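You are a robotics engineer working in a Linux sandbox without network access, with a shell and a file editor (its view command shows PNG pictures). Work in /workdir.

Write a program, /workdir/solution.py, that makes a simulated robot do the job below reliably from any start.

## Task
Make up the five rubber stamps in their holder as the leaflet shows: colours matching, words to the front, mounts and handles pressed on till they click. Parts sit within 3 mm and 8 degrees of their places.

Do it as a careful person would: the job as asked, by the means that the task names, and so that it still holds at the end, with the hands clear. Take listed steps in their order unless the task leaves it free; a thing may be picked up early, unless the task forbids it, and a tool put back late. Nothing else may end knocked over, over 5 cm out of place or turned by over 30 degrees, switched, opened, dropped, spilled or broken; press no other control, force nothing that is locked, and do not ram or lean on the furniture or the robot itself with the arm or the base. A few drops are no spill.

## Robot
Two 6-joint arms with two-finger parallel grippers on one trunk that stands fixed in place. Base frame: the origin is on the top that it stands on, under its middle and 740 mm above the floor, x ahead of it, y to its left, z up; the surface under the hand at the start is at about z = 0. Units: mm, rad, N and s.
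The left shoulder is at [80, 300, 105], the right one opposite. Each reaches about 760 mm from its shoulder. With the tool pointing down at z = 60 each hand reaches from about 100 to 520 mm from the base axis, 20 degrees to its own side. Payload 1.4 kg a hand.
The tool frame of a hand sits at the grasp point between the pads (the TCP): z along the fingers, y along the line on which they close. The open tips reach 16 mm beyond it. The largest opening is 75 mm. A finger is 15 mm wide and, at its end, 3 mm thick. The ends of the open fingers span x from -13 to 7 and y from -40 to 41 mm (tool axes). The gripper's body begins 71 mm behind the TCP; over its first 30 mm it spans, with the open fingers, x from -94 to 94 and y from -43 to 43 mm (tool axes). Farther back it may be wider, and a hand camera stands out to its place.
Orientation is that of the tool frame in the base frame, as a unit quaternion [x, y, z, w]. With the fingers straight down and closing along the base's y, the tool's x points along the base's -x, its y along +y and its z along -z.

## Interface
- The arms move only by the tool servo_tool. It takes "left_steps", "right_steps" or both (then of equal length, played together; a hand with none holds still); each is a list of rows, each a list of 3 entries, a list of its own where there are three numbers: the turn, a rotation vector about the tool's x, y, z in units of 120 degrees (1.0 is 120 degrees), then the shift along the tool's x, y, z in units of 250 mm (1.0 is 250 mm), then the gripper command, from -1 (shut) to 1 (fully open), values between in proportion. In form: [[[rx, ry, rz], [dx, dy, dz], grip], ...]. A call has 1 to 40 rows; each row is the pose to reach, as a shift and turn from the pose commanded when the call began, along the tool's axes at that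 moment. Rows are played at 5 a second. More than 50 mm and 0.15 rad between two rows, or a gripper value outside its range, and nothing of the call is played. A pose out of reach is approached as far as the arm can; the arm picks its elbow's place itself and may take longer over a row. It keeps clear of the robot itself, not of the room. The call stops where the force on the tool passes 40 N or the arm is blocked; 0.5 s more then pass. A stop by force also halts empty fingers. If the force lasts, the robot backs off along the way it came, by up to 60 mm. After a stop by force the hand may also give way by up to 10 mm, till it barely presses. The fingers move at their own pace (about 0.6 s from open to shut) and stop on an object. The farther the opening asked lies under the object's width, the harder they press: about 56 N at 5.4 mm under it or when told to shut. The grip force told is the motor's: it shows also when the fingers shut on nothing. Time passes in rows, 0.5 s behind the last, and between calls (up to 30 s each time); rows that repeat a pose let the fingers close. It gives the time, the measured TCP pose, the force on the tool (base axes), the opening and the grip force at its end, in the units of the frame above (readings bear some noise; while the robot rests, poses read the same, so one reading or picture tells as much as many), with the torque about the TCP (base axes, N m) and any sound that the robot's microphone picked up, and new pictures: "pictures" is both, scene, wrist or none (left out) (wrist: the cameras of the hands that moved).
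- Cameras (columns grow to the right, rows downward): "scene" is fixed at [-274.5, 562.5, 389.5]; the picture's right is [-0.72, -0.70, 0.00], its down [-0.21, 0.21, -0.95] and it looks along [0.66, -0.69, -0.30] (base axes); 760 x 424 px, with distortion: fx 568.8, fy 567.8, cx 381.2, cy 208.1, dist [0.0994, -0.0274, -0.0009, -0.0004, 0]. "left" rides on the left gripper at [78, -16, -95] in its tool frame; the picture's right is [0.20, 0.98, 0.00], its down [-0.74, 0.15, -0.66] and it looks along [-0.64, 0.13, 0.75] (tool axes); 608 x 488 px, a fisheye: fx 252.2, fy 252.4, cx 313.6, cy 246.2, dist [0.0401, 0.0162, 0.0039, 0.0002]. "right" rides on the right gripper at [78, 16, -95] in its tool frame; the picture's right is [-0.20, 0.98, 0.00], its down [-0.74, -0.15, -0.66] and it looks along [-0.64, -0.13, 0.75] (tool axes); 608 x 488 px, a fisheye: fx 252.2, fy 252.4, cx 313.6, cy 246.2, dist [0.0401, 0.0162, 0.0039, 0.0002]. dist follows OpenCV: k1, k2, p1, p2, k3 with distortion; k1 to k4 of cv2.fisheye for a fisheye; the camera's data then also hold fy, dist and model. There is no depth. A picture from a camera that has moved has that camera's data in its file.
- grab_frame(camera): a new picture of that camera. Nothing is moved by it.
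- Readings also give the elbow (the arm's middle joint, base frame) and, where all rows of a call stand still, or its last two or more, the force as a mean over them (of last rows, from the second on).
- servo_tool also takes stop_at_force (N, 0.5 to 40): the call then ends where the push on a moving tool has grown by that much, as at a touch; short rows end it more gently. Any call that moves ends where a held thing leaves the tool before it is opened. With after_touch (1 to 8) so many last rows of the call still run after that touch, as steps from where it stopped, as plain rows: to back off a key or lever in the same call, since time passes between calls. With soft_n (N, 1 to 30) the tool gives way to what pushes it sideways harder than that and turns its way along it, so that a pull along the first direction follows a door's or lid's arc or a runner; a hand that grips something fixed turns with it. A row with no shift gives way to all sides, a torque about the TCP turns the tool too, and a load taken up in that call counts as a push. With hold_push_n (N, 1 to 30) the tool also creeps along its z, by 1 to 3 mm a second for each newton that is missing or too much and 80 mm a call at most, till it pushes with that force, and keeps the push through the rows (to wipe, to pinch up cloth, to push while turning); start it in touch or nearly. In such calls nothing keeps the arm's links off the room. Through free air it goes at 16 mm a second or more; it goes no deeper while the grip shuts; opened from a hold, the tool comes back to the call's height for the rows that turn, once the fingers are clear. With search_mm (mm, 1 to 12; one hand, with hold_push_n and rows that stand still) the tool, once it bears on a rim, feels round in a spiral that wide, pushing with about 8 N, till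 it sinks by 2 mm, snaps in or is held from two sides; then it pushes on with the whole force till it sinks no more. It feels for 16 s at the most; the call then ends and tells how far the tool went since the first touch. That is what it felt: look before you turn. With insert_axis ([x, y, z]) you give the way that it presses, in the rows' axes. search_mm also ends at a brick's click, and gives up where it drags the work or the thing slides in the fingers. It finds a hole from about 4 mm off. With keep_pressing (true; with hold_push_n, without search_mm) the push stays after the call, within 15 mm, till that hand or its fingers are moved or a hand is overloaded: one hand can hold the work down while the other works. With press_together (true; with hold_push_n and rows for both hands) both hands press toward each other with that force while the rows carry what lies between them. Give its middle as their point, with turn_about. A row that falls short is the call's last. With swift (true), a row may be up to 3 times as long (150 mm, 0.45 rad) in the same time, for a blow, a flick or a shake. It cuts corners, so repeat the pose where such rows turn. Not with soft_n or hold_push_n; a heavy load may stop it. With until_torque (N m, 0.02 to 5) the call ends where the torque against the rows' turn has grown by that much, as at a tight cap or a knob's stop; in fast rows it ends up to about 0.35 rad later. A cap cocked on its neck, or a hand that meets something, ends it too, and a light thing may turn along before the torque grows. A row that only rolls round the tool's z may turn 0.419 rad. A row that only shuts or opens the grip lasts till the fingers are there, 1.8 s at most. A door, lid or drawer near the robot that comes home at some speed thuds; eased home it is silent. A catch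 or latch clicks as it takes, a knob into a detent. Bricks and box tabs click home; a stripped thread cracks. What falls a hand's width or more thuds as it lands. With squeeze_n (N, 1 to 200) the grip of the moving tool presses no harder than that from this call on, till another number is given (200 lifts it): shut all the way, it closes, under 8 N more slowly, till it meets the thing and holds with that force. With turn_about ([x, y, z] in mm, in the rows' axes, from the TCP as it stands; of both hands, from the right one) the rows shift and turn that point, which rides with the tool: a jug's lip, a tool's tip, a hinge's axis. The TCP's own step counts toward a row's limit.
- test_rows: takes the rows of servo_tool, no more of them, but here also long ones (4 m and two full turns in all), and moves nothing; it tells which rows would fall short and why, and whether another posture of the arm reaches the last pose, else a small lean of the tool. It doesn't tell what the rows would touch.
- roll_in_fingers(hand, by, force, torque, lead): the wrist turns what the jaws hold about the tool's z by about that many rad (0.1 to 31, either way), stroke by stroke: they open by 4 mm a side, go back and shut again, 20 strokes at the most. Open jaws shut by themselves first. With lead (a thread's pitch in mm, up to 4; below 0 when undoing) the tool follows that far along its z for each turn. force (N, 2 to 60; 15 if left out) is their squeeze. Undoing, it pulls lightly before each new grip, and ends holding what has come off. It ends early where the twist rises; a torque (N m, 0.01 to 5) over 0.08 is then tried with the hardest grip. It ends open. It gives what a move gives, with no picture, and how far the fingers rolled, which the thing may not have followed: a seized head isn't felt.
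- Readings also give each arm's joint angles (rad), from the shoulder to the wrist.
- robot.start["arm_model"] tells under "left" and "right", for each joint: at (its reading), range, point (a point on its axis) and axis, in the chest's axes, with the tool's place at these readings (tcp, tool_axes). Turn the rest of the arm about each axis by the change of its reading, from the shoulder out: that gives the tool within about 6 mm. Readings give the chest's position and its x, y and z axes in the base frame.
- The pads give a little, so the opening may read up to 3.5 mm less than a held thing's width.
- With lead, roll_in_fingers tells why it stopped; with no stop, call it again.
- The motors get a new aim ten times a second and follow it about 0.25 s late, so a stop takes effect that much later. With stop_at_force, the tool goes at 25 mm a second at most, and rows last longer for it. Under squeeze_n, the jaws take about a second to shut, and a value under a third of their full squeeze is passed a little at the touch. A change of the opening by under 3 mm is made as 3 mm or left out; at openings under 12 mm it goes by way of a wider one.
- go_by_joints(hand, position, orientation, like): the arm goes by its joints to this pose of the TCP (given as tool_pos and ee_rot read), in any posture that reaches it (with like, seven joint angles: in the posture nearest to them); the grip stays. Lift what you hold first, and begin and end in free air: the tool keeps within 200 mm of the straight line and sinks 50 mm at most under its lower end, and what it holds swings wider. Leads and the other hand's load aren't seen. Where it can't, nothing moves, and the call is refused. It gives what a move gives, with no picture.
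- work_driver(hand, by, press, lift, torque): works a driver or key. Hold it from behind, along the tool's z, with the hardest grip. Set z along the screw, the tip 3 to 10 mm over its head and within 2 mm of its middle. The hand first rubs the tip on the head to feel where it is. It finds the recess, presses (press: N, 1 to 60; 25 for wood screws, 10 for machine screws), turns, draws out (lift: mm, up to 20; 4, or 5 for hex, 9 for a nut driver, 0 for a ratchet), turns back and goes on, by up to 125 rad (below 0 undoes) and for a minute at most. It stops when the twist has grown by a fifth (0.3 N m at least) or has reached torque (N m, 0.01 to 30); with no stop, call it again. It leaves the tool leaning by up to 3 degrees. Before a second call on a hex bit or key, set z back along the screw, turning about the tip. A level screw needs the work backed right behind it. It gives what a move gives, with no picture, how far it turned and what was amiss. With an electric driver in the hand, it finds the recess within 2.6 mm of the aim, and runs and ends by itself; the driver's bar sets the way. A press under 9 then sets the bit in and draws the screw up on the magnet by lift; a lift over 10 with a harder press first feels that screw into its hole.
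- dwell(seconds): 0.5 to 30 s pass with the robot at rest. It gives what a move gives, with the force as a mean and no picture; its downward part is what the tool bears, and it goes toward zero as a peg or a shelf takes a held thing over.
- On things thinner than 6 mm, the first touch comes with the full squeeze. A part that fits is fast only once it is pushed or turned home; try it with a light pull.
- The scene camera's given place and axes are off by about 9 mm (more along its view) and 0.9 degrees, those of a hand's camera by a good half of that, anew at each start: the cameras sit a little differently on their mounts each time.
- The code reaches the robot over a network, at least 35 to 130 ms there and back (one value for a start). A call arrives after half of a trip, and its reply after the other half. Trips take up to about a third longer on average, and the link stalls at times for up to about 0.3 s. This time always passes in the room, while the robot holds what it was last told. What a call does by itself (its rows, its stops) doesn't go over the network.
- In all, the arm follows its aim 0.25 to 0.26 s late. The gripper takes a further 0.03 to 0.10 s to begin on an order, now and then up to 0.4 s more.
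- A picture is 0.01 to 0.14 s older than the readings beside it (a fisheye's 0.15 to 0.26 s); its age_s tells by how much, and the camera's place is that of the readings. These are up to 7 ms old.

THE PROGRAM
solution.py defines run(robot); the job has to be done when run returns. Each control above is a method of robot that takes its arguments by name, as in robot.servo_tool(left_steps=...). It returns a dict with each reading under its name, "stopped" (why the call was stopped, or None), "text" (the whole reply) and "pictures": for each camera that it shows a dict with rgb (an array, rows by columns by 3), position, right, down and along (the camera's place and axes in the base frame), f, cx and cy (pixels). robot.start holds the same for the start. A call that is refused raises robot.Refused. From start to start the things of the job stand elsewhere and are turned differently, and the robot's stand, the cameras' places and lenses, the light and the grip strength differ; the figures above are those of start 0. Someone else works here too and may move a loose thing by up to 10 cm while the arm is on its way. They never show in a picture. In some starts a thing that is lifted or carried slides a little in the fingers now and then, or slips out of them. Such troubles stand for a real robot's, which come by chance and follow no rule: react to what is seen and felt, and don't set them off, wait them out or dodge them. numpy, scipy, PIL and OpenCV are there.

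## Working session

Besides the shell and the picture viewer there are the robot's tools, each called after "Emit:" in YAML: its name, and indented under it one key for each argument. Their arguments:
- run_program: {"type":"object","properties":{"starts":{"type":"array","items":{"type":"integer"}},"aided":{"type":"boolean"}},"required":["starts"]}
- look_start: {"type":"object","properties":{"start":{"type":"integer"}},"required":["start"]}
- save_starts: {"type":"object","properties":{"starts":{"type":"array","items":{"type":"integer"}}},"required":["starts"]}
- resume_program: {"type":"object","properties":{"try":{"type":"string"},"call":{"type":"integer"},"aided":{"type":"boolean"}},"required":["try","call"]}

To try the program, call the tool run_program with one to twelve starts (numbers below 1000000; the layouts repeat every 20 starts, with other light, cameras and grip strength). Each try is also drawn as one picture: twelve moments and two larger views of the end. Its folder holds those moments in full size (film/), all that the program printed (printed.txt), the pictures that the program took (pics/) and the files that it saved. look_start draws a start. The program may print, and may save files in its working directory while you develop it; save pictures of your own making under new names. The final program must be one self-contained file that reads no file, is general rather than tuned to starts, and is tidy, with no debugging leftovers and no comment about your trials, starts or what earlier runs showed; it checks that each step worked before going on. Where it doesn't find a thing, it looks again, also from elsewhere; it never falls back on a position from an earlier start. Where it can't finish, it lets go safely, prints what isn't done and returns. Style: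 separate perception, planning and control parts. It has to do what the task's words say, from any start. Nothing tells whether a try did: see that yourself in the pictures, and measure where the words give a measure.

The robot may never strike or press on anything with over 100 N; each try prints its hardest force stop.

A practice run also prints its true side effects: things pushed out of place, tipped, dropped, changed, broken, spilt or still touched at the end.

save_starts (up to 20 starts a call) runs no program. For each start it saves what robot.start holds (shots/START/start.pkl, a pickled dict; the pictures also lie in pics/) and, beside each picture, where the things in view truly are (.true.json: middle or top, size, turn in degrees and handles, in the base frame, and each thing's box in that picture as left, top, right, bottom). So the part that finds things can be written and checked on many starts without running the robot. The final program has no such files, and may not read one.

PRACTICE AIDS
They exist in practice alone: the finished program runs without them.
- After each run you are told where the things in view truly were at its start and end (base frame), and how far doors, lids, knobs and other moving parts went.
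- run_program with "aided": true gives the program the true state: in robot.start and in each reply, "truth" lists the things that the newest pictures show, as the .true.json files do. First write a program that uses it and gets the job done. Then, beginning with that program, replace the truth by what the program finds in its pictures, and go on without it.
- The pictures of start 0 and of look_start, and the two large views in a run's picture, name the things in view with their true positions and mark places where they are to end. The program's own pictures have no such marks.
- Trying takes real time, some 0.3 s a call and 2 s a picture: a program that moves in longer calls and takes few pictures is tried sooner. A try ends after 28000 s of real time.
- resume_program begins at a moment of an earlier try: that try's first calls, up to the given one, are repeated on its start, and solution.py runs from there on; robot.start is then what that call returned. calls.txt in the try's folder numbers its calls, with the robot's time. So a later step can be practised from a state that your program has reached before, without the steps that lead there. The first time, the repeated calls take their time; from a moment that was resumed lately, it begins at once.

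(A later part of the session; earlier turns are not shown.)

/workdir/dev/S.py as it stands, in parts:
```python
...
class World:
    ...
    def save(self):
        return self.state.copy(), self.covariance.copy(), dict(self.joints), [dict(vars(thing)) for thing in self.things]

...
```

View /workdir/runs/048_start288/film.png

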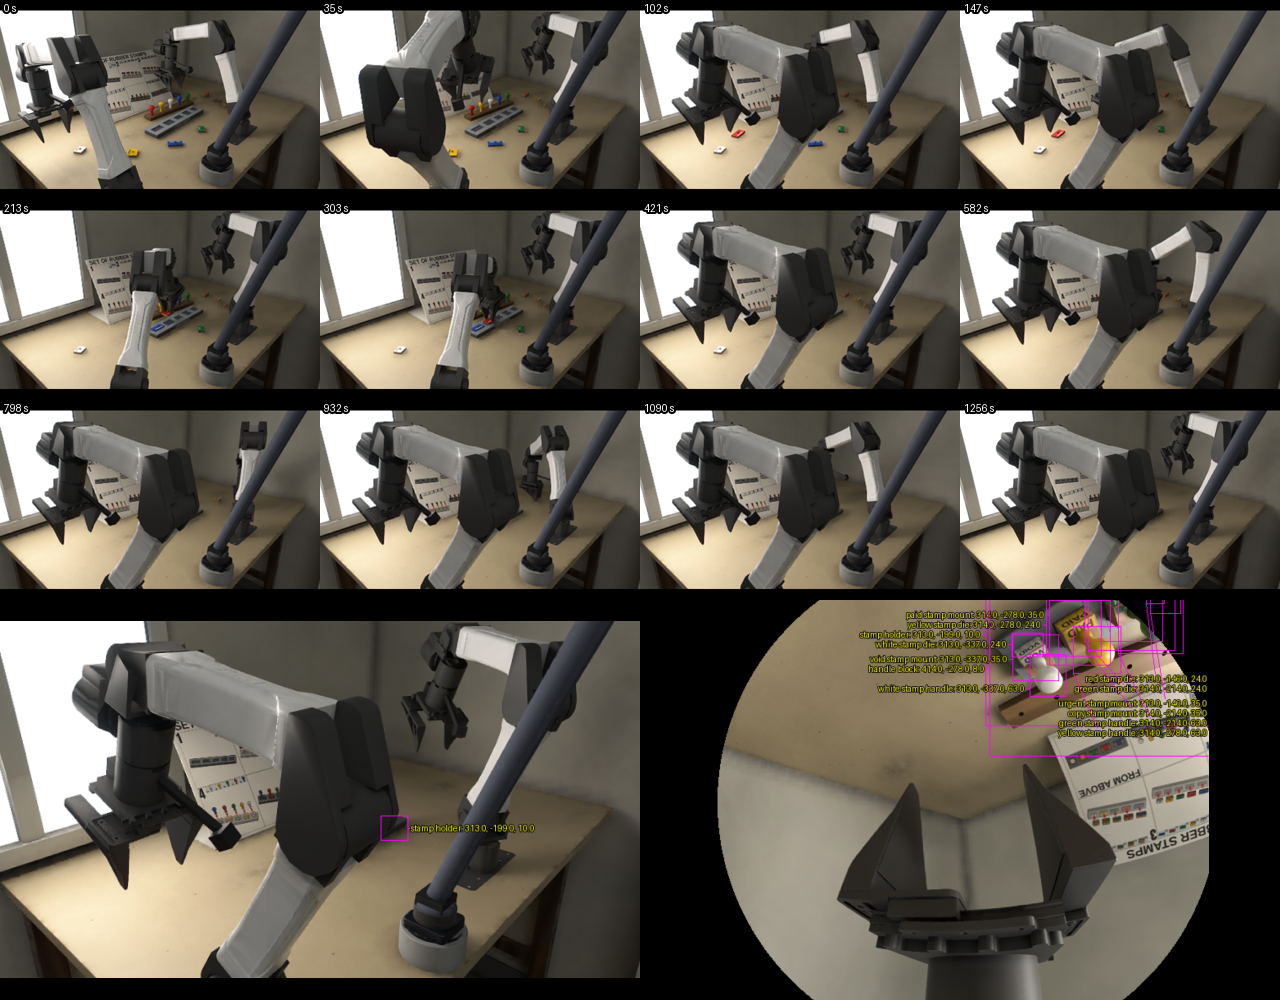

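View /workdir/runs/048_start285/film.png

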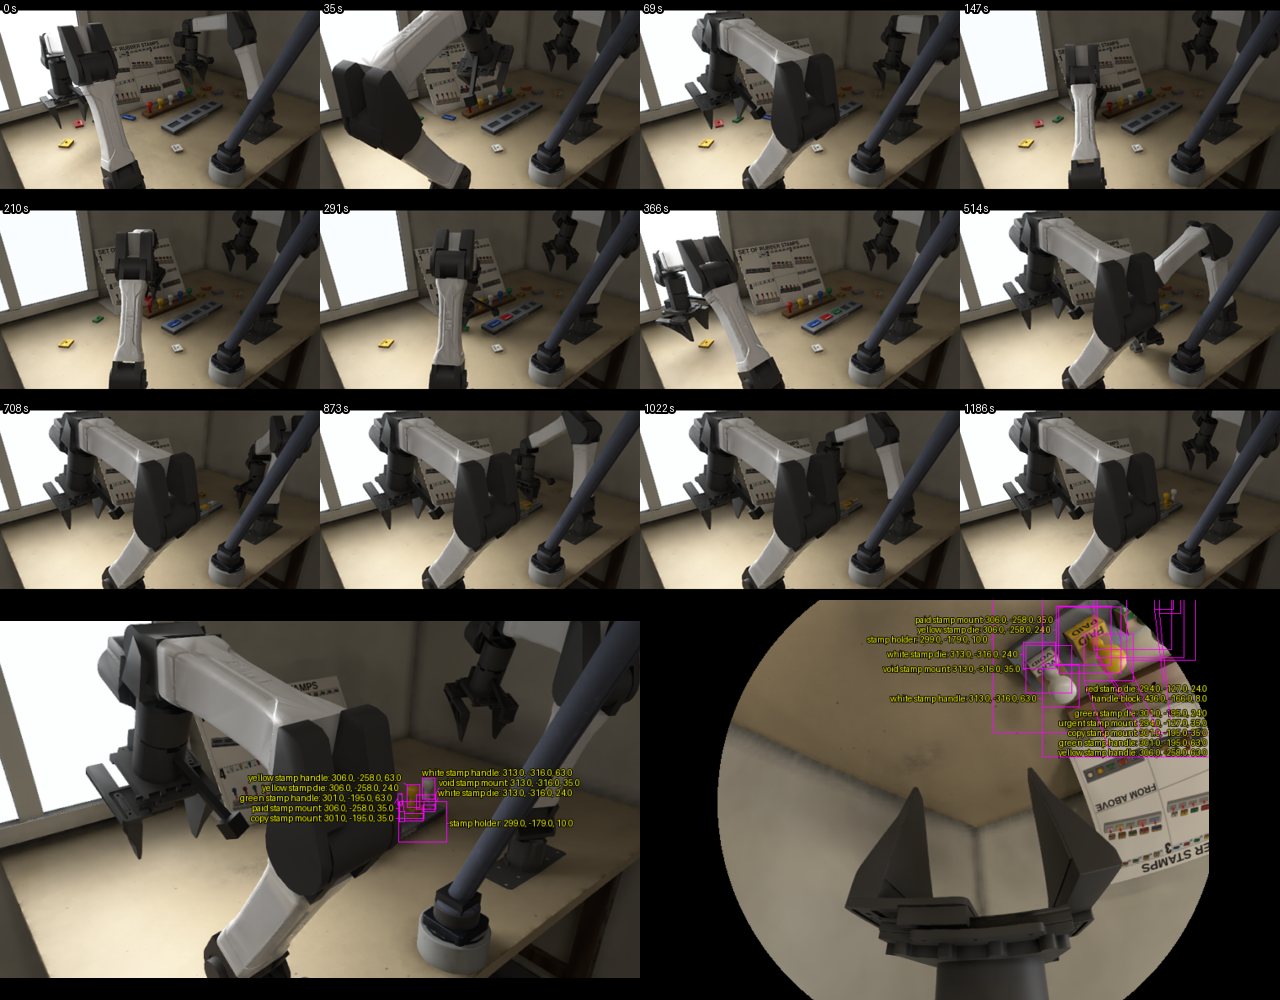

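```bash
cd /workdir; ls runs/048_start288 runs/048_start288/film; ls runs/048_start288/pics | tail -8
```

```text
runs/048_start288:
calls.txt
film
film.png
pics
printed.txt
solution.py

runs/048_start288/film:
00_0s.png
01_35s.png
02_102s.png
03_147s.png
04_213s.png
05_303s.png
06_421s.png
07_582s.png
08_798s.png
09_932s.png
10_1090s.png
11_1256s.png
800_right.json
800_right.png
804_right.json
804_right.png
812_right.json
812_right.png
815_right.json
815_right.png
```

```bash
cd /workdir && python - <<'E'
from PIL import Image
import glob
rows=[]
for s in (288,285):
    fs=sorted(glob.glob(f'runs/048_start{s}/pics/*.png'))[-4:]
    print(fs)
    rows.append([Image.open(f).convert('RGB') for f in fs])
W,H=456,366
im=Image.new('RGB',(W*4,H*2))
for r,row in enumerate(rows):
    for c,p in enumerate(row):
        im.paste(p.resize((W,H)),(c*W,r*H))
im.save('/tmp/endcheck.png')
E
```

```text
['runs/048_start288/pics/800_right.png', 'runs/048_start288/pics/804_right.png', 'runs/048_start288/pics/812_right.png', 'runs/048_start288/pics/815_right.png']
['runs/048_start285/pics/778_right.png', 'runs/048_start285/pics/782_right.png', 'runs/048_start285/pics/790_right.png', 'runs/048_start285/pics/793_right.png']
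```

View /tmp/endcheck.png

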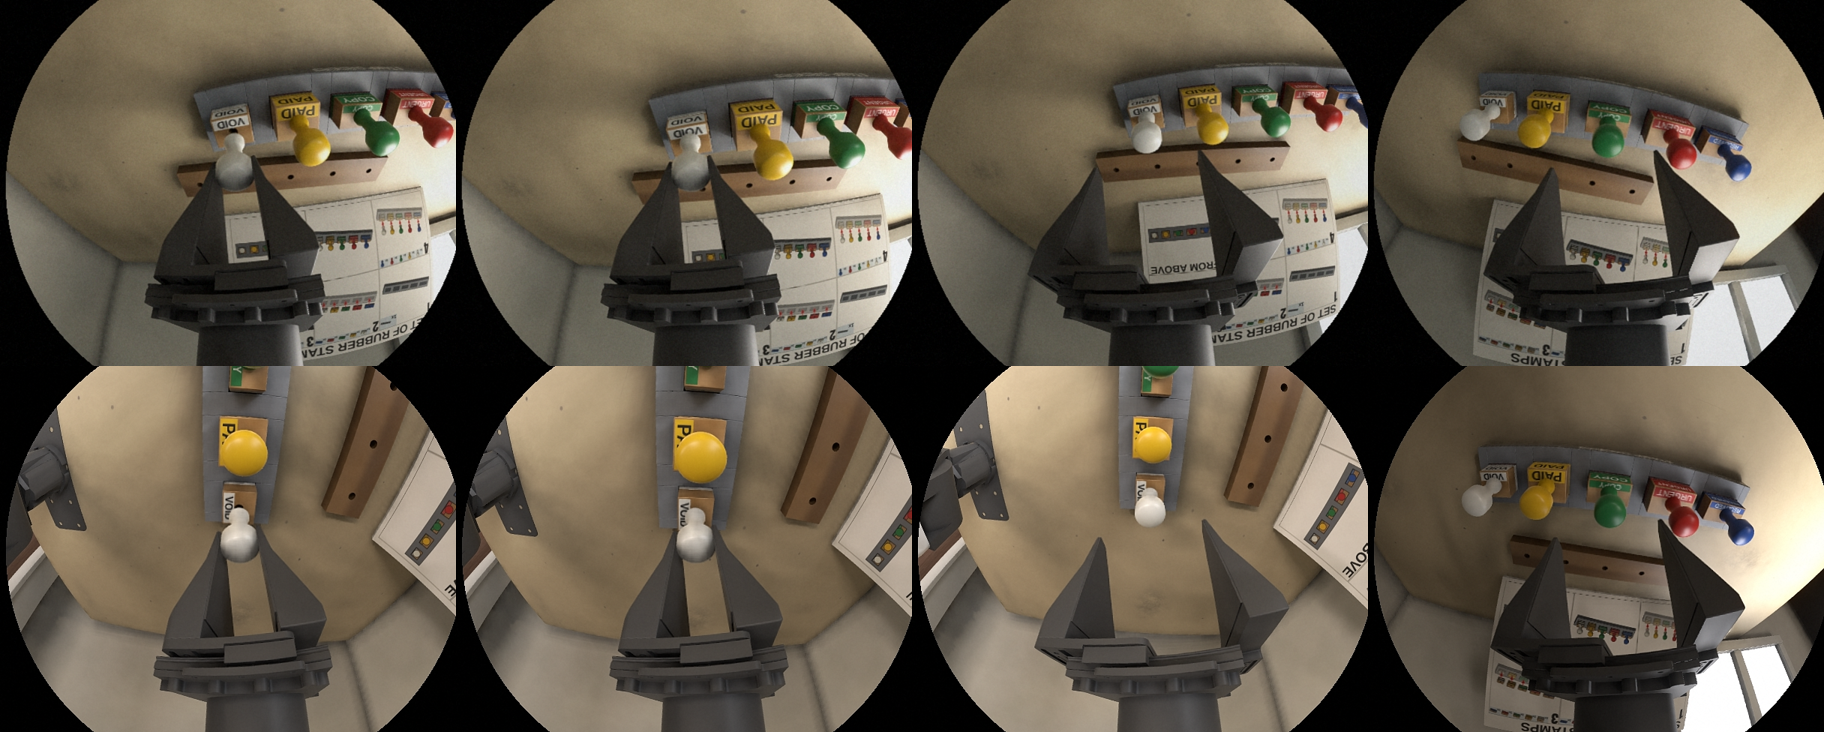

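Emit:
run_program:
  starts: [289,290,291,292,293,294,295,296]

```text
start 289: the program ran to its end; ended at 1205 s after 728 calls; force stops 0; side effects: none; picture: runs/049_start289/film.png
truly, at the start (base frame, mm): stamp holder middle [298.0, -261.0, 10.0], turned -87.0 degrees; blue stamp die middle [86.0, -102.0, 8.0], turned -18.0 degrees; red stamp die middle [358.0, -30.0, 8.0], turned 66.0 degrees; green stamp die middle [447.0, 75.0, 8.0], turned -31.0 degrees; yellow stamp die middle [434.0, 197.0, 8.0], turned 46.0 degrees; white stamp die middle [246.0, 51.0, 8.0], turned -95.0 degrees; received stamp mount middle [489.0, -530.0, 9.0], turned -92.0 degrees; blue stamp handle middle [400.0, -327.0, 35.0], turned -90.0 degrees; urgent stamp mount middle [439.0, -608.0, 9.0], turned -135.0 degrees; red stamp handle middle [401.0, -141.0, 35.0], turned -90.0 degrees; copy stamp mount middle [281.0, -482.0, 9.0], turned -135.0 degrees; green stamp handle middle [399.0, -389.0, 35.0], turned -90.0 degrees; paid stamp mount middle [423.0, -473.0, 9.0], turned 117.0 degrees; yellow stamp handle middle [400.0, -203.0, 35.0], turned -90.0 degrees; void stamp mount middle [328.0, -608.0, 9.0], turned -76.0 degrees; white stamp handle middle [400.0, -265.0, 35.0], turned -90.0 degrees
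truly, at the end (base frame, mm): stamp holder middle [298.0, -261.0, 10.0], turned -87.0 degrees; blue stamp die middle [291.0, -134.0, 24.0], turned -87.0 degrees; red stamp die middle [295.0, -208.0, 24.0], turned -87.0 degrees; green stamp die middle [298.0, -276.0, 24.0], turned -87.0 degrees; yellow stamp die middle [303.0, -340.0, 24.0], turned -86.0 degrees; white stamp die middle [306.0, -398.0, 24.0], turned -86.0 degrees; received stamp mount middle [291.0, -134.0, 35.0], turned -87.0 degrees; blue stamp handle middle [291.0, -134.0, 63.0], turned 18.0 degrees; urgent stamp mount middle [295.0, -208.0, 35.0], turned -87.0 degrees; red stamp handle middle [295.0, -208.0, 63.0], turned -58.0 degrees; copy stamp mount middle [298.0, -276.0, 35.0], turned -86.0 degrees; green stamp handle middle [298.0, -276.0, 63.0], turned 19.0 degrees; paid stamp mount middle [303.0, -340.0, 35.0], turned -86.0 degrees; yellow stamp handle middle [303.0, -340.0, 63.0], turned -27.0 degrees; void stamp mount middle [306.0, -398.0, 35.0], turned -86.0 degrees; white stamp handle middle [306.0, -398.0, 63.0], turned -146.0 degrees
All five stamps are made up.

start 290: the program ran to its end; ended at 1312 s after 779 calls; force stops 0; side effects: none; picture: runs/049_start290/film.png
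truly, at the start (base frame, mm): stamp holder middle [269.0, -163.0, 10.0], turned -110.0 degrees; blue stamp die middle [498.0, 296.0, 8.0], turned -83.0 degrees; red stamp die middle [405.0, 75.0, 8.0], turned 97.0 degrees; green stamp die middle [454.0, 144.0, 8.0], turned 68.0 degrees; yellow stamp die middle [574.0, 213.0, 8.0], turned 89.0 degrees; white stamp die middle [300.0, 75.0, 8.0], turned 89.0 degrees; received stamp mount middle [456.0, -433.0, 9.0], turned -54.0 degrees; blue stamp handle middle [409.0, -188.0, 35.0], turned -92.0 degrees; urgent stamp mount middle [405.0, -517.0, 9.0], turned 129.0 degrees; red stamp handle middle [415.0, -3.0, 35.0], turned -92.0 degrees; copy stamp mount middle [377.0, -379.0, 9.0], turned -95.0 degrees; green stamp handle middle [406.0, -250.0, 35.0], turned -92.0 degrees; paid stamp mount middle [469.0, -357.0, 9.0], turned -98.0 degrees; yellow stamp handle middle [413.0, -64.0, 35.0], turned -92.0 degrees; void stamp mount middle [268.0, -428.0, 9.0], turned 56.0 degrees; white stamp handle middle [411.0, -126.0, 35.0], turned -92.0 degrees
truly, at the end (base frame, mm): stamp holder middle [269.0, -163.0, 10.0], turned -110.0 degrees; blue stamp die middle [312.0, -43.0, 24.0], turned -110.0 degrees; red stamp die middle [287.0, -113.0, 24.0], turned -110.0 degrees; green stamp die middle [263.0, -177.0, 24.0], turned -110.0 degrees; yellow stamp die middle [241.0, -237.0, 24.0], turned -110.0 degrees; white stamp die middle [221.0, -291.0, 24.0], turned -110.0 degrees; received stamp mount middle [312.0, -43.0, 35.0], turned -110.0 degrees; blue stamp handle middle [312.0, -43.0, 63.0], turned -140.0 degrees; urgent stamp mount middle [287.0, -113.0, 35.0], turned -110.0 degrees; red stamp handle middle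 [287.0, -113.0, 63.0], turned -95.0 degrees; copy stamp mount middle [263.0, -177.0, 35.0], turned -110.0 degrees; green stamp handle middle [263.0, -177.0, 63.0], turned 40.0 degrees; paid stamp mount middle [241.0, -237.0, 35.0], turned -110.0 degrees; yellow stamp handle middle [241.0, -237.0, 63.0], turned -111.0 degrees; void stamp mount middle [221.0, -291.0, 35.0], turned -110.0 degrees; white stamp handle middle [221.0, -291.0, 63.0], turned -170.0 degrees
All five stamps are made up.

start 291: the program ran to its end; ended at 1249 s after 758 calls; force stops 0; side effects: none; picture: runs/049_start291/film.png
truly, at the start (base frame, mm): stamp holder middle [247.0, -220.0, 10.0], turned -90.0 degrees; blue stamp die middle [325.0, 70.0, 8.0], turned -23.0 degrees; red stamp die middle [435.0, -243.0, 8.0], turned 98.0 degrees; green stamp die middle [352.0, 196.0, 8.0], turned 67.0 degrees; yellow stamp die middle [506.0, 209.0, 8.0], turned -151.0 degrees; received stamp mount middle [408.0, -359.0, 9.0], turned -26.0 degrees; blue stamp handle middle [352.0, -198.0, 35.0], turned -90.0 degrees; urgent stamp mount middle [485.0, -535.0, 9.0], turned 105.0 degrees; red stamp handle middle [352.0, -12.0, 35.0], turned -90.0 degrees; copy stamp mount middle [166.0, -317.0, 9.0], turned -71.0 degrees; green stamp handle middle [352.0, -260.0, 35.0], turned -90.0 degrees; paid stamp mount middle [370.0, -431.0, 9.0], turned -87.0 degrees; yellow stamp handle middle [352.0, -74.0, 35.0], turned -90.0 degrees; void stamp mount middle [155.0, -419.0, 9.0], turned -78.0 degrees; white stamp handle middle [352.0, -136.0, 35.0], turned -90.0 degrees; handle block middle [352.0, -136.0, 8.0], turned -90.0 degrees
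truly, at the end (base frame, mm): stamp holder middle [247.0, -220.0, 10.0], turned -90.0 degrees; blue stamp die middle [247.0, -93.0, 24.0], turned -90.0 degrees; red stamp die middle [247.0, -168.0, 24.0], turned -90.0 degrees; green stamp die middle [247.0, -235.0, 24.0], turned -90.0 degrees; yellow stamp die middle [246.0, -300.0, 24.0], turned -90.0 degrees; white stamp die middle [246.0, -359.0, 24.0], turned -90.0 degrees; received stamp mount middle [247.0, -93.0, 35.0], turned -90.0 degrees; blue stamp handle middle [247.0, -93.0, 63.0], turned -91.0 degrees; urgent stamp mount middle [247.0, -168.0, 35.0], turned -90.0 degrees; red stamp handle middle [247.0, -168.0, 63.0], turned 180.0 degrees; copy stamp mount middle [247.0, -235.0, 35.0], turned -91.0 degrees; green stamp handle middle [247.0, -235.0, 63.0], turned 30.0 degrees; paid stamp mount middle [246.0, -300.0, 35.0], turned -90.0 degrees; yellow stamp handle middle [246.0, -300.0, 63.0], turned -61.0 degrees; void stamp mount middle [246.0, -359.0, 35.0], turned -90.0 degrees; white stamp handle middle [246.0, -359.0, 63.0], turned -60.0 degrees
All five stamps are made up.

start 292: the program ran to its end; ended at 1195 s after 765 calls; force stops 0; side effects: none; picture: runs/049_start292/film.png
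truly, at the start (base frame, mm): stamp holder middle [281.0, -100.0, 10.0], turned -45.0 degrees; blue stamp die middle [-78.0, 144.0, 8.0], turned -12.0 degrees; red stamp die middle [154.0, 111.0, 8.0], turned -117.0 degrees; green stamp die middle [38.0, 94.0, 8.0], turned 41.0 degrees; yellow stamp die middle [87.0, -105.0, 8.0], turned -54.0 degrees; white stamp die middle [100.0, 148.0, 8.0], turned -103.0 degrees; received stamp mount middle [552.0, -301.0, 9.0], turned 50.0 degrees; blue stamp handle middle [412.0, -43.0, 35.0], turned -40.0 degrees; urgent stamp mount middle [652.0, -286.0, 9.0], turned -14.0 degrees; red stamp handle middle [269.0, 75.0, 35.0], turned -40.0 degrees; copy stamp mount middle [325.0, -305.0, 9.0], turned -14.0 degrees; green stamp handle middle [460.0, -83.0, 35.0], turned -40.0 degrees; paid stamp mount middle [480.0, -217.0, 9.0], turned -37.0 degrees; yellow stamp handle middle [317.0, 36.0, 35.0], turned -40.0 degrees; void stamp mount middle [546.0, -387.0, 9.0], turned -22.0 degrees; white stamp handle middle [365.0, -4.0, 35.0], turned -40.0 degrees
truly, at the end (base frame, mm): stamp holder middle [281.0, -100.0, 10.0], turned -45.0 degrees; blue stamp die middle [191.0, -9.0, 24.0], turned -45.0 degrees; red stamp die middle [244.0, -63.0, 24.0], turned -45.0 degrees; green stamp die middle [292.0, -110.0, 24.0], turned -45.0 degrees; yellow stamp die middle [337.0, -156.0, 24.0], turned -45.0 degrees; white stamp die middle [379.0, -197.0, 24.0], turned -45.0 degrees; received stamp mount middle [191.0, -9.0, 35.0], turned -45.0 degrees; blue stamp handle middle [191.0, -9.0, 63.0], turned -75.0 degrees; urgent stamp mount middle [244.0, -63.0, 35.0], turned -45.0 degrees; red stamp handle middle [244.0, -63.0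, 63.0], turned -75.0 degrees; copy stamp mount middle [292.0, -110.0, 35.0], turned -44.0 degrees; green stamp handle middle [292.0, -110.0, 63.0], turned 106.0 degrees; paid stamp mount middle [337.0, -156.0, 35.0], turned -45.0 degrees; yellow stamp handle middle [337.0, -156.0, 63.0], turned -61.0 degrees; void stamp mount middle [379.0, -197.0, 35.0], turned -45.0 degrees; white stamp handle middle [379.0, -197.0, 63.0], turned -30.0 degrees
yellow die: it has moved
All five stamps are made up.

start 293: the program ran to its end; ended at 1278 s after 762 calls; force stops 0; side effects: none; picture: runs/049_start293/film.png
truly, at the start (base frame, mm): stamp holder middle [258.0, -131.0, 10.0], turned -44.0 degrees; blue stamp die middle [133.0, 122.0, 8.0], turned -81.0 degrees; red stamp die middle [150.0, 221.0, 8.0], turned 19.0 degrees; green stamp die middle [263.0, 70.0, 8.0], turned -17.0 degrees; yellow stamp die middle [14.0, -161.0, 8.0], turned -60.0 degrees; white stamp die middle [-85.0, 164.0, 8.0], turned -13.0 degrees; received stamp mount middle [487.0, -192.0, 9.0], turned -28.0 degrees; blue stamp handle middle [360.0, -124.0, 35.0], turned -45.0 degrees; urgent stamp mount middle [580.0, -292.0, 9.0], turned -37.0 degrees; red stamp handle middle [228.0, 8.0, 35.0], turned -45.0 degrees; copy stamp mount middle [282.0, -294.0, 9.0], turned -41.0 degrees; green stamp handle middle [404.0, -168.0, 35.0], turned -45.0 degrees; paid stamp mount middle [517.0, -319.0, 9.0], turned 138.0 degrees; yellow stamp handle middle [272.0, -36.0, 35.0], turned -45.0 degrees; void stamp mount middle [450.0, -470.0, 9.0], turned 24.0 degrees; white stamp handle middle [316.0, -80.0, 35.0], turned -45.0 degrees
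truly, at the end (base frame, mm): stamp holder middle [258.0, -131.0, 10.0], turned -44.0 degrees; blue stamp die middle [168.0, -42.0, 24.0], turned -44.0 degrees; red stamp die middle [220.0, -94.0, 24.0], turned -44.0 degrees; yellow stamp die middle [315.0, -186.0, 24.0], turned -45.0 degrees; white stamp die middle [356.0, -227.0, 24.0], turned -44.0 degrees; received stamp mount middle [168.0, -42.0, 35.0], turned -45.0 degrees; blue stamp handle middle [168.0, -42.0, 63.0], turned -30.0 degrees; urgent stamp mount middle [220.0, -94.0, 35.0], turned -44.0 degrees; red stamp handle middle [220.0, -94.0, 63.0], turned 76.0 degrees; copy stamp mount middle [269.0, -141.0, 35.0], turned -44.0 degrees; green stamp handle middle [269.0, -141.0, 63.0], turned -14.0 degrees; paid stamp mount middle [315.0, -186.0, 35.0], turned -45.0 degrees; yellow stamp handle middle [315.0, -186.0, 63.0], turned 31.0 degrees; void stamp mount middle [356.0, -227.0, 35.0], turned -44.0 degrees; white stamp handle middle [356.0, -227.0, 63.0], turned -91.0 degrees; leaflet middle [467.0, 71.0, 133.0], turned -45.0 degrees
All five stamps are made up.

start 294: the program ran to its end; ended at 1404 s after 820 calls; force stops 0; side effects: none; picture: runs/049_start294/film.png
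truly, at the start (base frame, mm): stamp holder middle [324.0, -185.0, 10.0], turned -89.0 degrees; blue stamp die middle [348.0, 87.0, 8.0], turned 28.0 degrees; red stamp die middle [399.0, 166.0, 8.0], turned -102.0 degrees; green stamp die middle [480.0, -308.0, 8.0], turned -65.0 degrees; yellow stamp die middle [254.0, 191.0, 8.0], turned -119.0 degrees; white stamp die middle [241.0, -217.0, 8.0], turned 15.0 degrees; received stamp mount middle [533.0, -472.0, 9.0], turned -114.0 degrees; blue stamp handle middle [407.0, -304.0, 35.0], turned -92.0 degrees; urgent stamp mount middle [422.0, -627.0, 9.0], turned -72.0 degrees; red stamp handle middle [461.0, -10.0, 11.0], turned 101.0 degrees; copy stamp mount middle [225.0, -471.0, 9.0], turned -114.0 degrees; green stamp handle middle [406.0, -366.0, 35.0], turned -92.0 degrees; paid stamp mount middle [369.0, -461.0, 9.0], turned -66.0 degrees; yellow stamp handle middle [411.0, -180.0, 35.0], turned -92.0 degrees; void stamp mount middle [440.0, -468.0, 9.0], turned -89.0 degrees; white stamp handle middle [409.0, -242.0, 35.0], turned -92.0 degrees
truly, at the end (base frame, mm): stamp holder middle [324.0, -185.0, 10.0], turned -89.0 degrees; blue stamp die middle [321.0, -59.0, 24.0], turned -89.0 degrees; red stamp die middle [323.0, -133.0, 24.0], turned -89.0 degrees; green stamp die middle [323.0, -200.0, 24.0], turned -89.0 degrees; yellow stamp die middle [325.0, -265.0, 24.0], turned -89.0 degrees; white stamp die middle [326.0, -323.0, 24.0], turned -89.0 degrees; received stamp mount middle [321.0, -59.0, 35.0], turned -89.0 degrees; blue stamp handle middle [321.0, -59.0, 63.0], turned 121.0 degrees; urgent stamp mount middle [323.0, -133.0, 35.0], turned -89.0 degrees; red stamp handle middle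 [323.0, -133.0, 63.0], turned 159.0 degrees; copy stamp mount middle [323.0, -200.0, 35.0], turned -89.0 degrees; green stamp handle middle [323.0, -200.0, 63.0], turned -88.0 degrees; paid stamp mount middle [325.0, -265.0, 35.0], turned -89.0 degrees; yellow stamp handle middle [325.0, -265.0, 63.0], turned -164.0 degrees; void stamp mount middle [326.0, -323.0, 35.0], turned -89.0 degrees; white stamp handle middle [326.0, -323.0, 63.0], turned -58.0 degrees
blue mount: it does not go in
All five stamps are made up.

start 295: the program ran to its end; ended at 1510 s after 922 calls; force stops 0; side effects: none; picture: runs/049_start295/film.png
truly, at the start (base frame, mm): stamp holder middle [330.0, -201.0, 10.0], turned -41.0 degrees; blue stamp die middle [192.0, 194.0, 8.0], turned 19.0 degrees; red stamp die middle [479.0, -92.0, 8.0], turned -41.0 degrees; green stamp die middle [101.0, 19.0, 8.0], turned 28.0 degrees; yellow stamp die middle [205.0, -240.0, 8.0], turned 148.0 degrees; white stamp die middle [129.0, 241.0, 8.0], turned -115.0 degrees; received stamp mount middle [621.0, -168.0, 9.0], turned -19.0 degrees; blue stamp handle middle [418.0, -123.0, 35.0], turned -41.0 degrees; urgent stamp mount middle [690.0, -279.0, 9.0], turned -60.0 degrees; red stamp handle middle [279.0, 0.0, 35.0], turned -41.0 degrees; copy stamp mount middle [473.0, -380.0, 9.0], turned 180.0 degrees; green stamp handle middle [465.0, -164.0, 35.0], turned -41.0 degrees; paid stamp mount middle [590.0, -299.0, 9.0], turned 86.0 degrees; yellow stamp handle middle [325.0, -41.0, 35.0], turned -41.0 degrees; void stamp mount middle [530.0, -437.0, 9.0], turned -78.0 degrees; white stamp handle middle [372.0, -82.0, 35.0], turned -41.0 degrees
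truly, at the end (base frame, mm): stamp holder middle [330.0, -201.0, 10.0], turned -41.0 degrees; red stamp die middle [292.0, -166.0, 24.0], turned -41.0 degrees; green stamp die middle [342.0, -211.0, 24.0], turned -42.0 degrees; yellow stamp die middle [389.0, -253.0, 24.0], turned -41.0 degrees; white stamp die middle [434.0, -291.0, 24.0], turned -41.0 degrees; received stamp mount middle [235.0, -116.0, 35.0], turned -42.0 degrees; blue stamp handle middle [235.0, -116.0, 63.0], turned -12.0 degrees; urgent stamp mount middle [292.0, -166.0, 35.0], turned -42.0 degrees; red stamp handle middle [292.0, -166.0, 63.0], turned 2.0 degrees; copy stamp mount middle [342.0, -211.0, 35.0], turned -42.0 degrees; green stamp handle middle [342.0, -211.0, 63.0], turned 33.0 degrees; paid stamp mount middle [389.0, -253.0, 35.0], turned -41.0 degrees; yellow stamp handle middle [389.0, -253.0, 63.0], turned -132.0 degrees; void stamp mount middle [434.0, -291.0, 35.0], turned -41.0 degrees; white stamp handle middle [434.0, -291.0, 63.0], turned 63.0 degrees; leaflet middle [494.0, 93.0, 133.0], turned -44.0 degrees
white die: no hand can take it
red mount: a pose is out of reach
All five stamps are made up.

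start 296: the program ran to its end; ended at 1245 s after 762 calls; force stops 0; side effects: none; picture: runs/049_start296/film.png
truly, at the start (base frame, mm): stamp holder middle [317.0, -217.0, 10.0], turned -40.0 degrees; blue stamp die middle [106.0, 66.0, 8.0], turned 35.0 degrees; red stamp die middle [335.0, -6.0, 8.0], turned -58.0 degrees; green stamp die middle [311.0, 201.0, 8.0], turned -91.0 degrees; yellow stamp die middle [213.0, -235.0, 8.0], turned 131.0 degrees; white stamp die middle [160.0, -26.0, 8.0], turned 87.0 degrees; received stamp mount middle [587.0, -396.0, 9.0], turned -78.0 degrees; blue stamp handle middle [431.0, -194.0, 35.0], turned -45.0 degrees; urgent stamp mount middle [703.0, -310.0, 9.0], turned 130.0 degrees; red stamp handle middle [299.0, -63.0, 35.0], turned -45.0 degrees; copy stamp mount middle [450.0, -420.0, 9.0], turned -3.0 degrees; green stamp handle middle [474.0, -238.0, 35.0], turned -45.0 degrees; paid stamp mount middle [569.0, -280.0, 9.0], turned -115.0 degrees; yellow stamp handle middle [343.0, -107.0, 35.0], turned -45.0 degrees; void stamp mount middle [448.0, -513.0, 9.0], turned -152.0 degrees; white stamp handle middle [387.0, -151.0, 35.0], turned -45.0 degrees
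truly, at the end (base frame, mm): stamp holder middle [317.0, -217.0, 10.0], turned -40.0 degrees; blue stamp die middle [220.0, -136.0, 24.0], turned -40.0 degrees; red stamp die middle [276.0, -184.0, 24.0], turned -40.0 degrees; green stamp die middle [330.0, -228.0, 24.0], turned -40.0 degrees; yellow stamp die middle [378.0, -268.0, 24.0], turned -40.0 degrees; white stamp die middle [424.0, -305.0, 24.0], turned -40.0 degrees; received stamp mount middle [220.0, -136.0, 35.0], turned -40.0 degrees; blue stamp handle middle [220.0, -136.0, 63.0], turned -115.0 degrees; urgent stamp mount middle [276.0, -184.0, 35.0], turned -40.0 degrees; red stamp handle middle [276.0, -184.0, 63.0], turned -145.0 degrees; copy stamp mount middle [330.0, -228.0, 35.0], turned -40.0 degrees; green stamp handle middle [330.0, -228.0, 63.0], turned 5.0 degrees; paid stamp mount middle [378.0, -268.0, 35.0], turned -39.0 degrees; yellow stamp handle middle [378.0, -268.0, 63.0], turned -25.0 degrees; void stamp mount middle [424.0, -305.0, 35.0], turned -39.0 degrees; white stamp handle middle [424.0, -305.0, 63.0], turned 35.0 degrees
All five stamps are made up.
```

```bash
cd /workdir; python - <<'E'
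from PIL import Image
import glob
ims=[]
for s in range(289,297):
    f=sorted(glob.glob(f'runs/049_start{s}/pics/*.png'))[-1]
    print(f)
    ims.append(Image.open(f).convert('RGB'))
W,H=456,366
im=Image.new('RGB',(W*4,H*2))
for i,p in enumerate(ims):
    im.paste(p.resize((W,H)),((i%4)*W,(i//4)*H))
im.save('/tmp/endcheck2.png')
E
for s in 289 290 291 292 293 294 295 296; do echo $s $(grep -c -i "snap\|click" runs/049_start$s/calls.txt) $(grep -c -i "thud" runs/049_start$s/calls.txt); done; head -5 runs/049_start295/calls.txt; cmp solution.py dev/solution_v046.py && cmp solution.py runs/049_start296/solution.py && echo same; grep -n "#" solution.py | grep -i "start\|trial\|run \|earlier\|debug" | head
```

```text
runs/049_start289/pics/783_right.png
runs/049_start290/pics/836_right.png
runs/049_start291/pics/814_right.png
runs/049_start292/pics/820_right.png
runs/049_start293/pics/817_right.png
runs/049_start294/pics/877_right.png
runs/049_start295/pics/982_right.png
runs/049_start296/pics/819_right.png
289 0 0
290 0 0
291 0 0
292 0 0
293 0 0
294 0 0
295 0 0
296 0 0
1 1.6 s servo_tool
2 3.1 s servo_tool
3 4.9 s servo_tool
4 6.0 s servo_tool
5 7.0 s dwell
same
```

View /tmp/endcheck2.png

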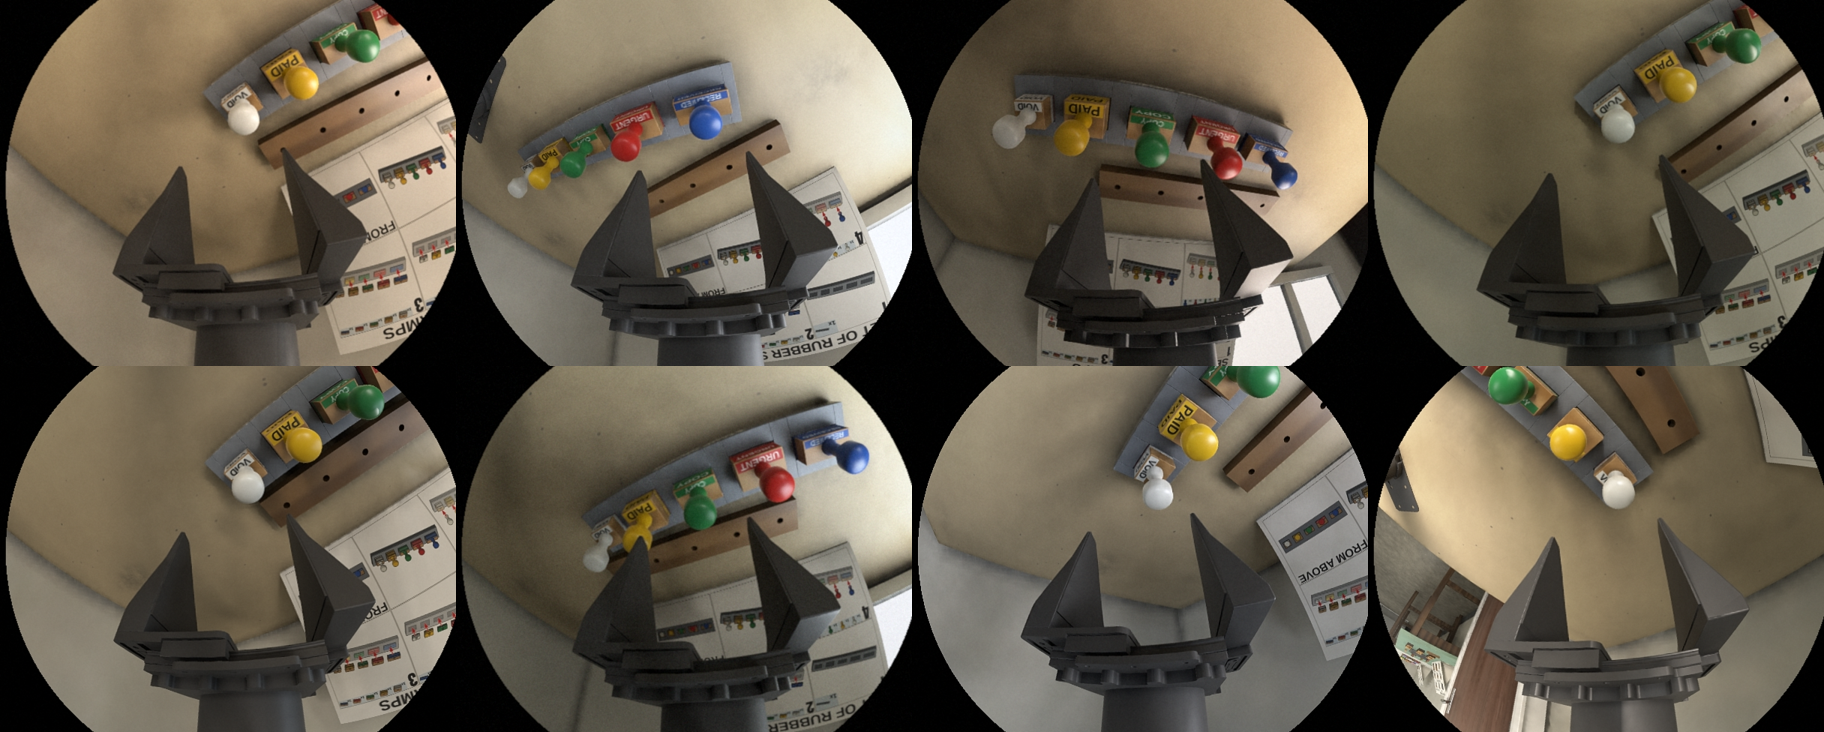

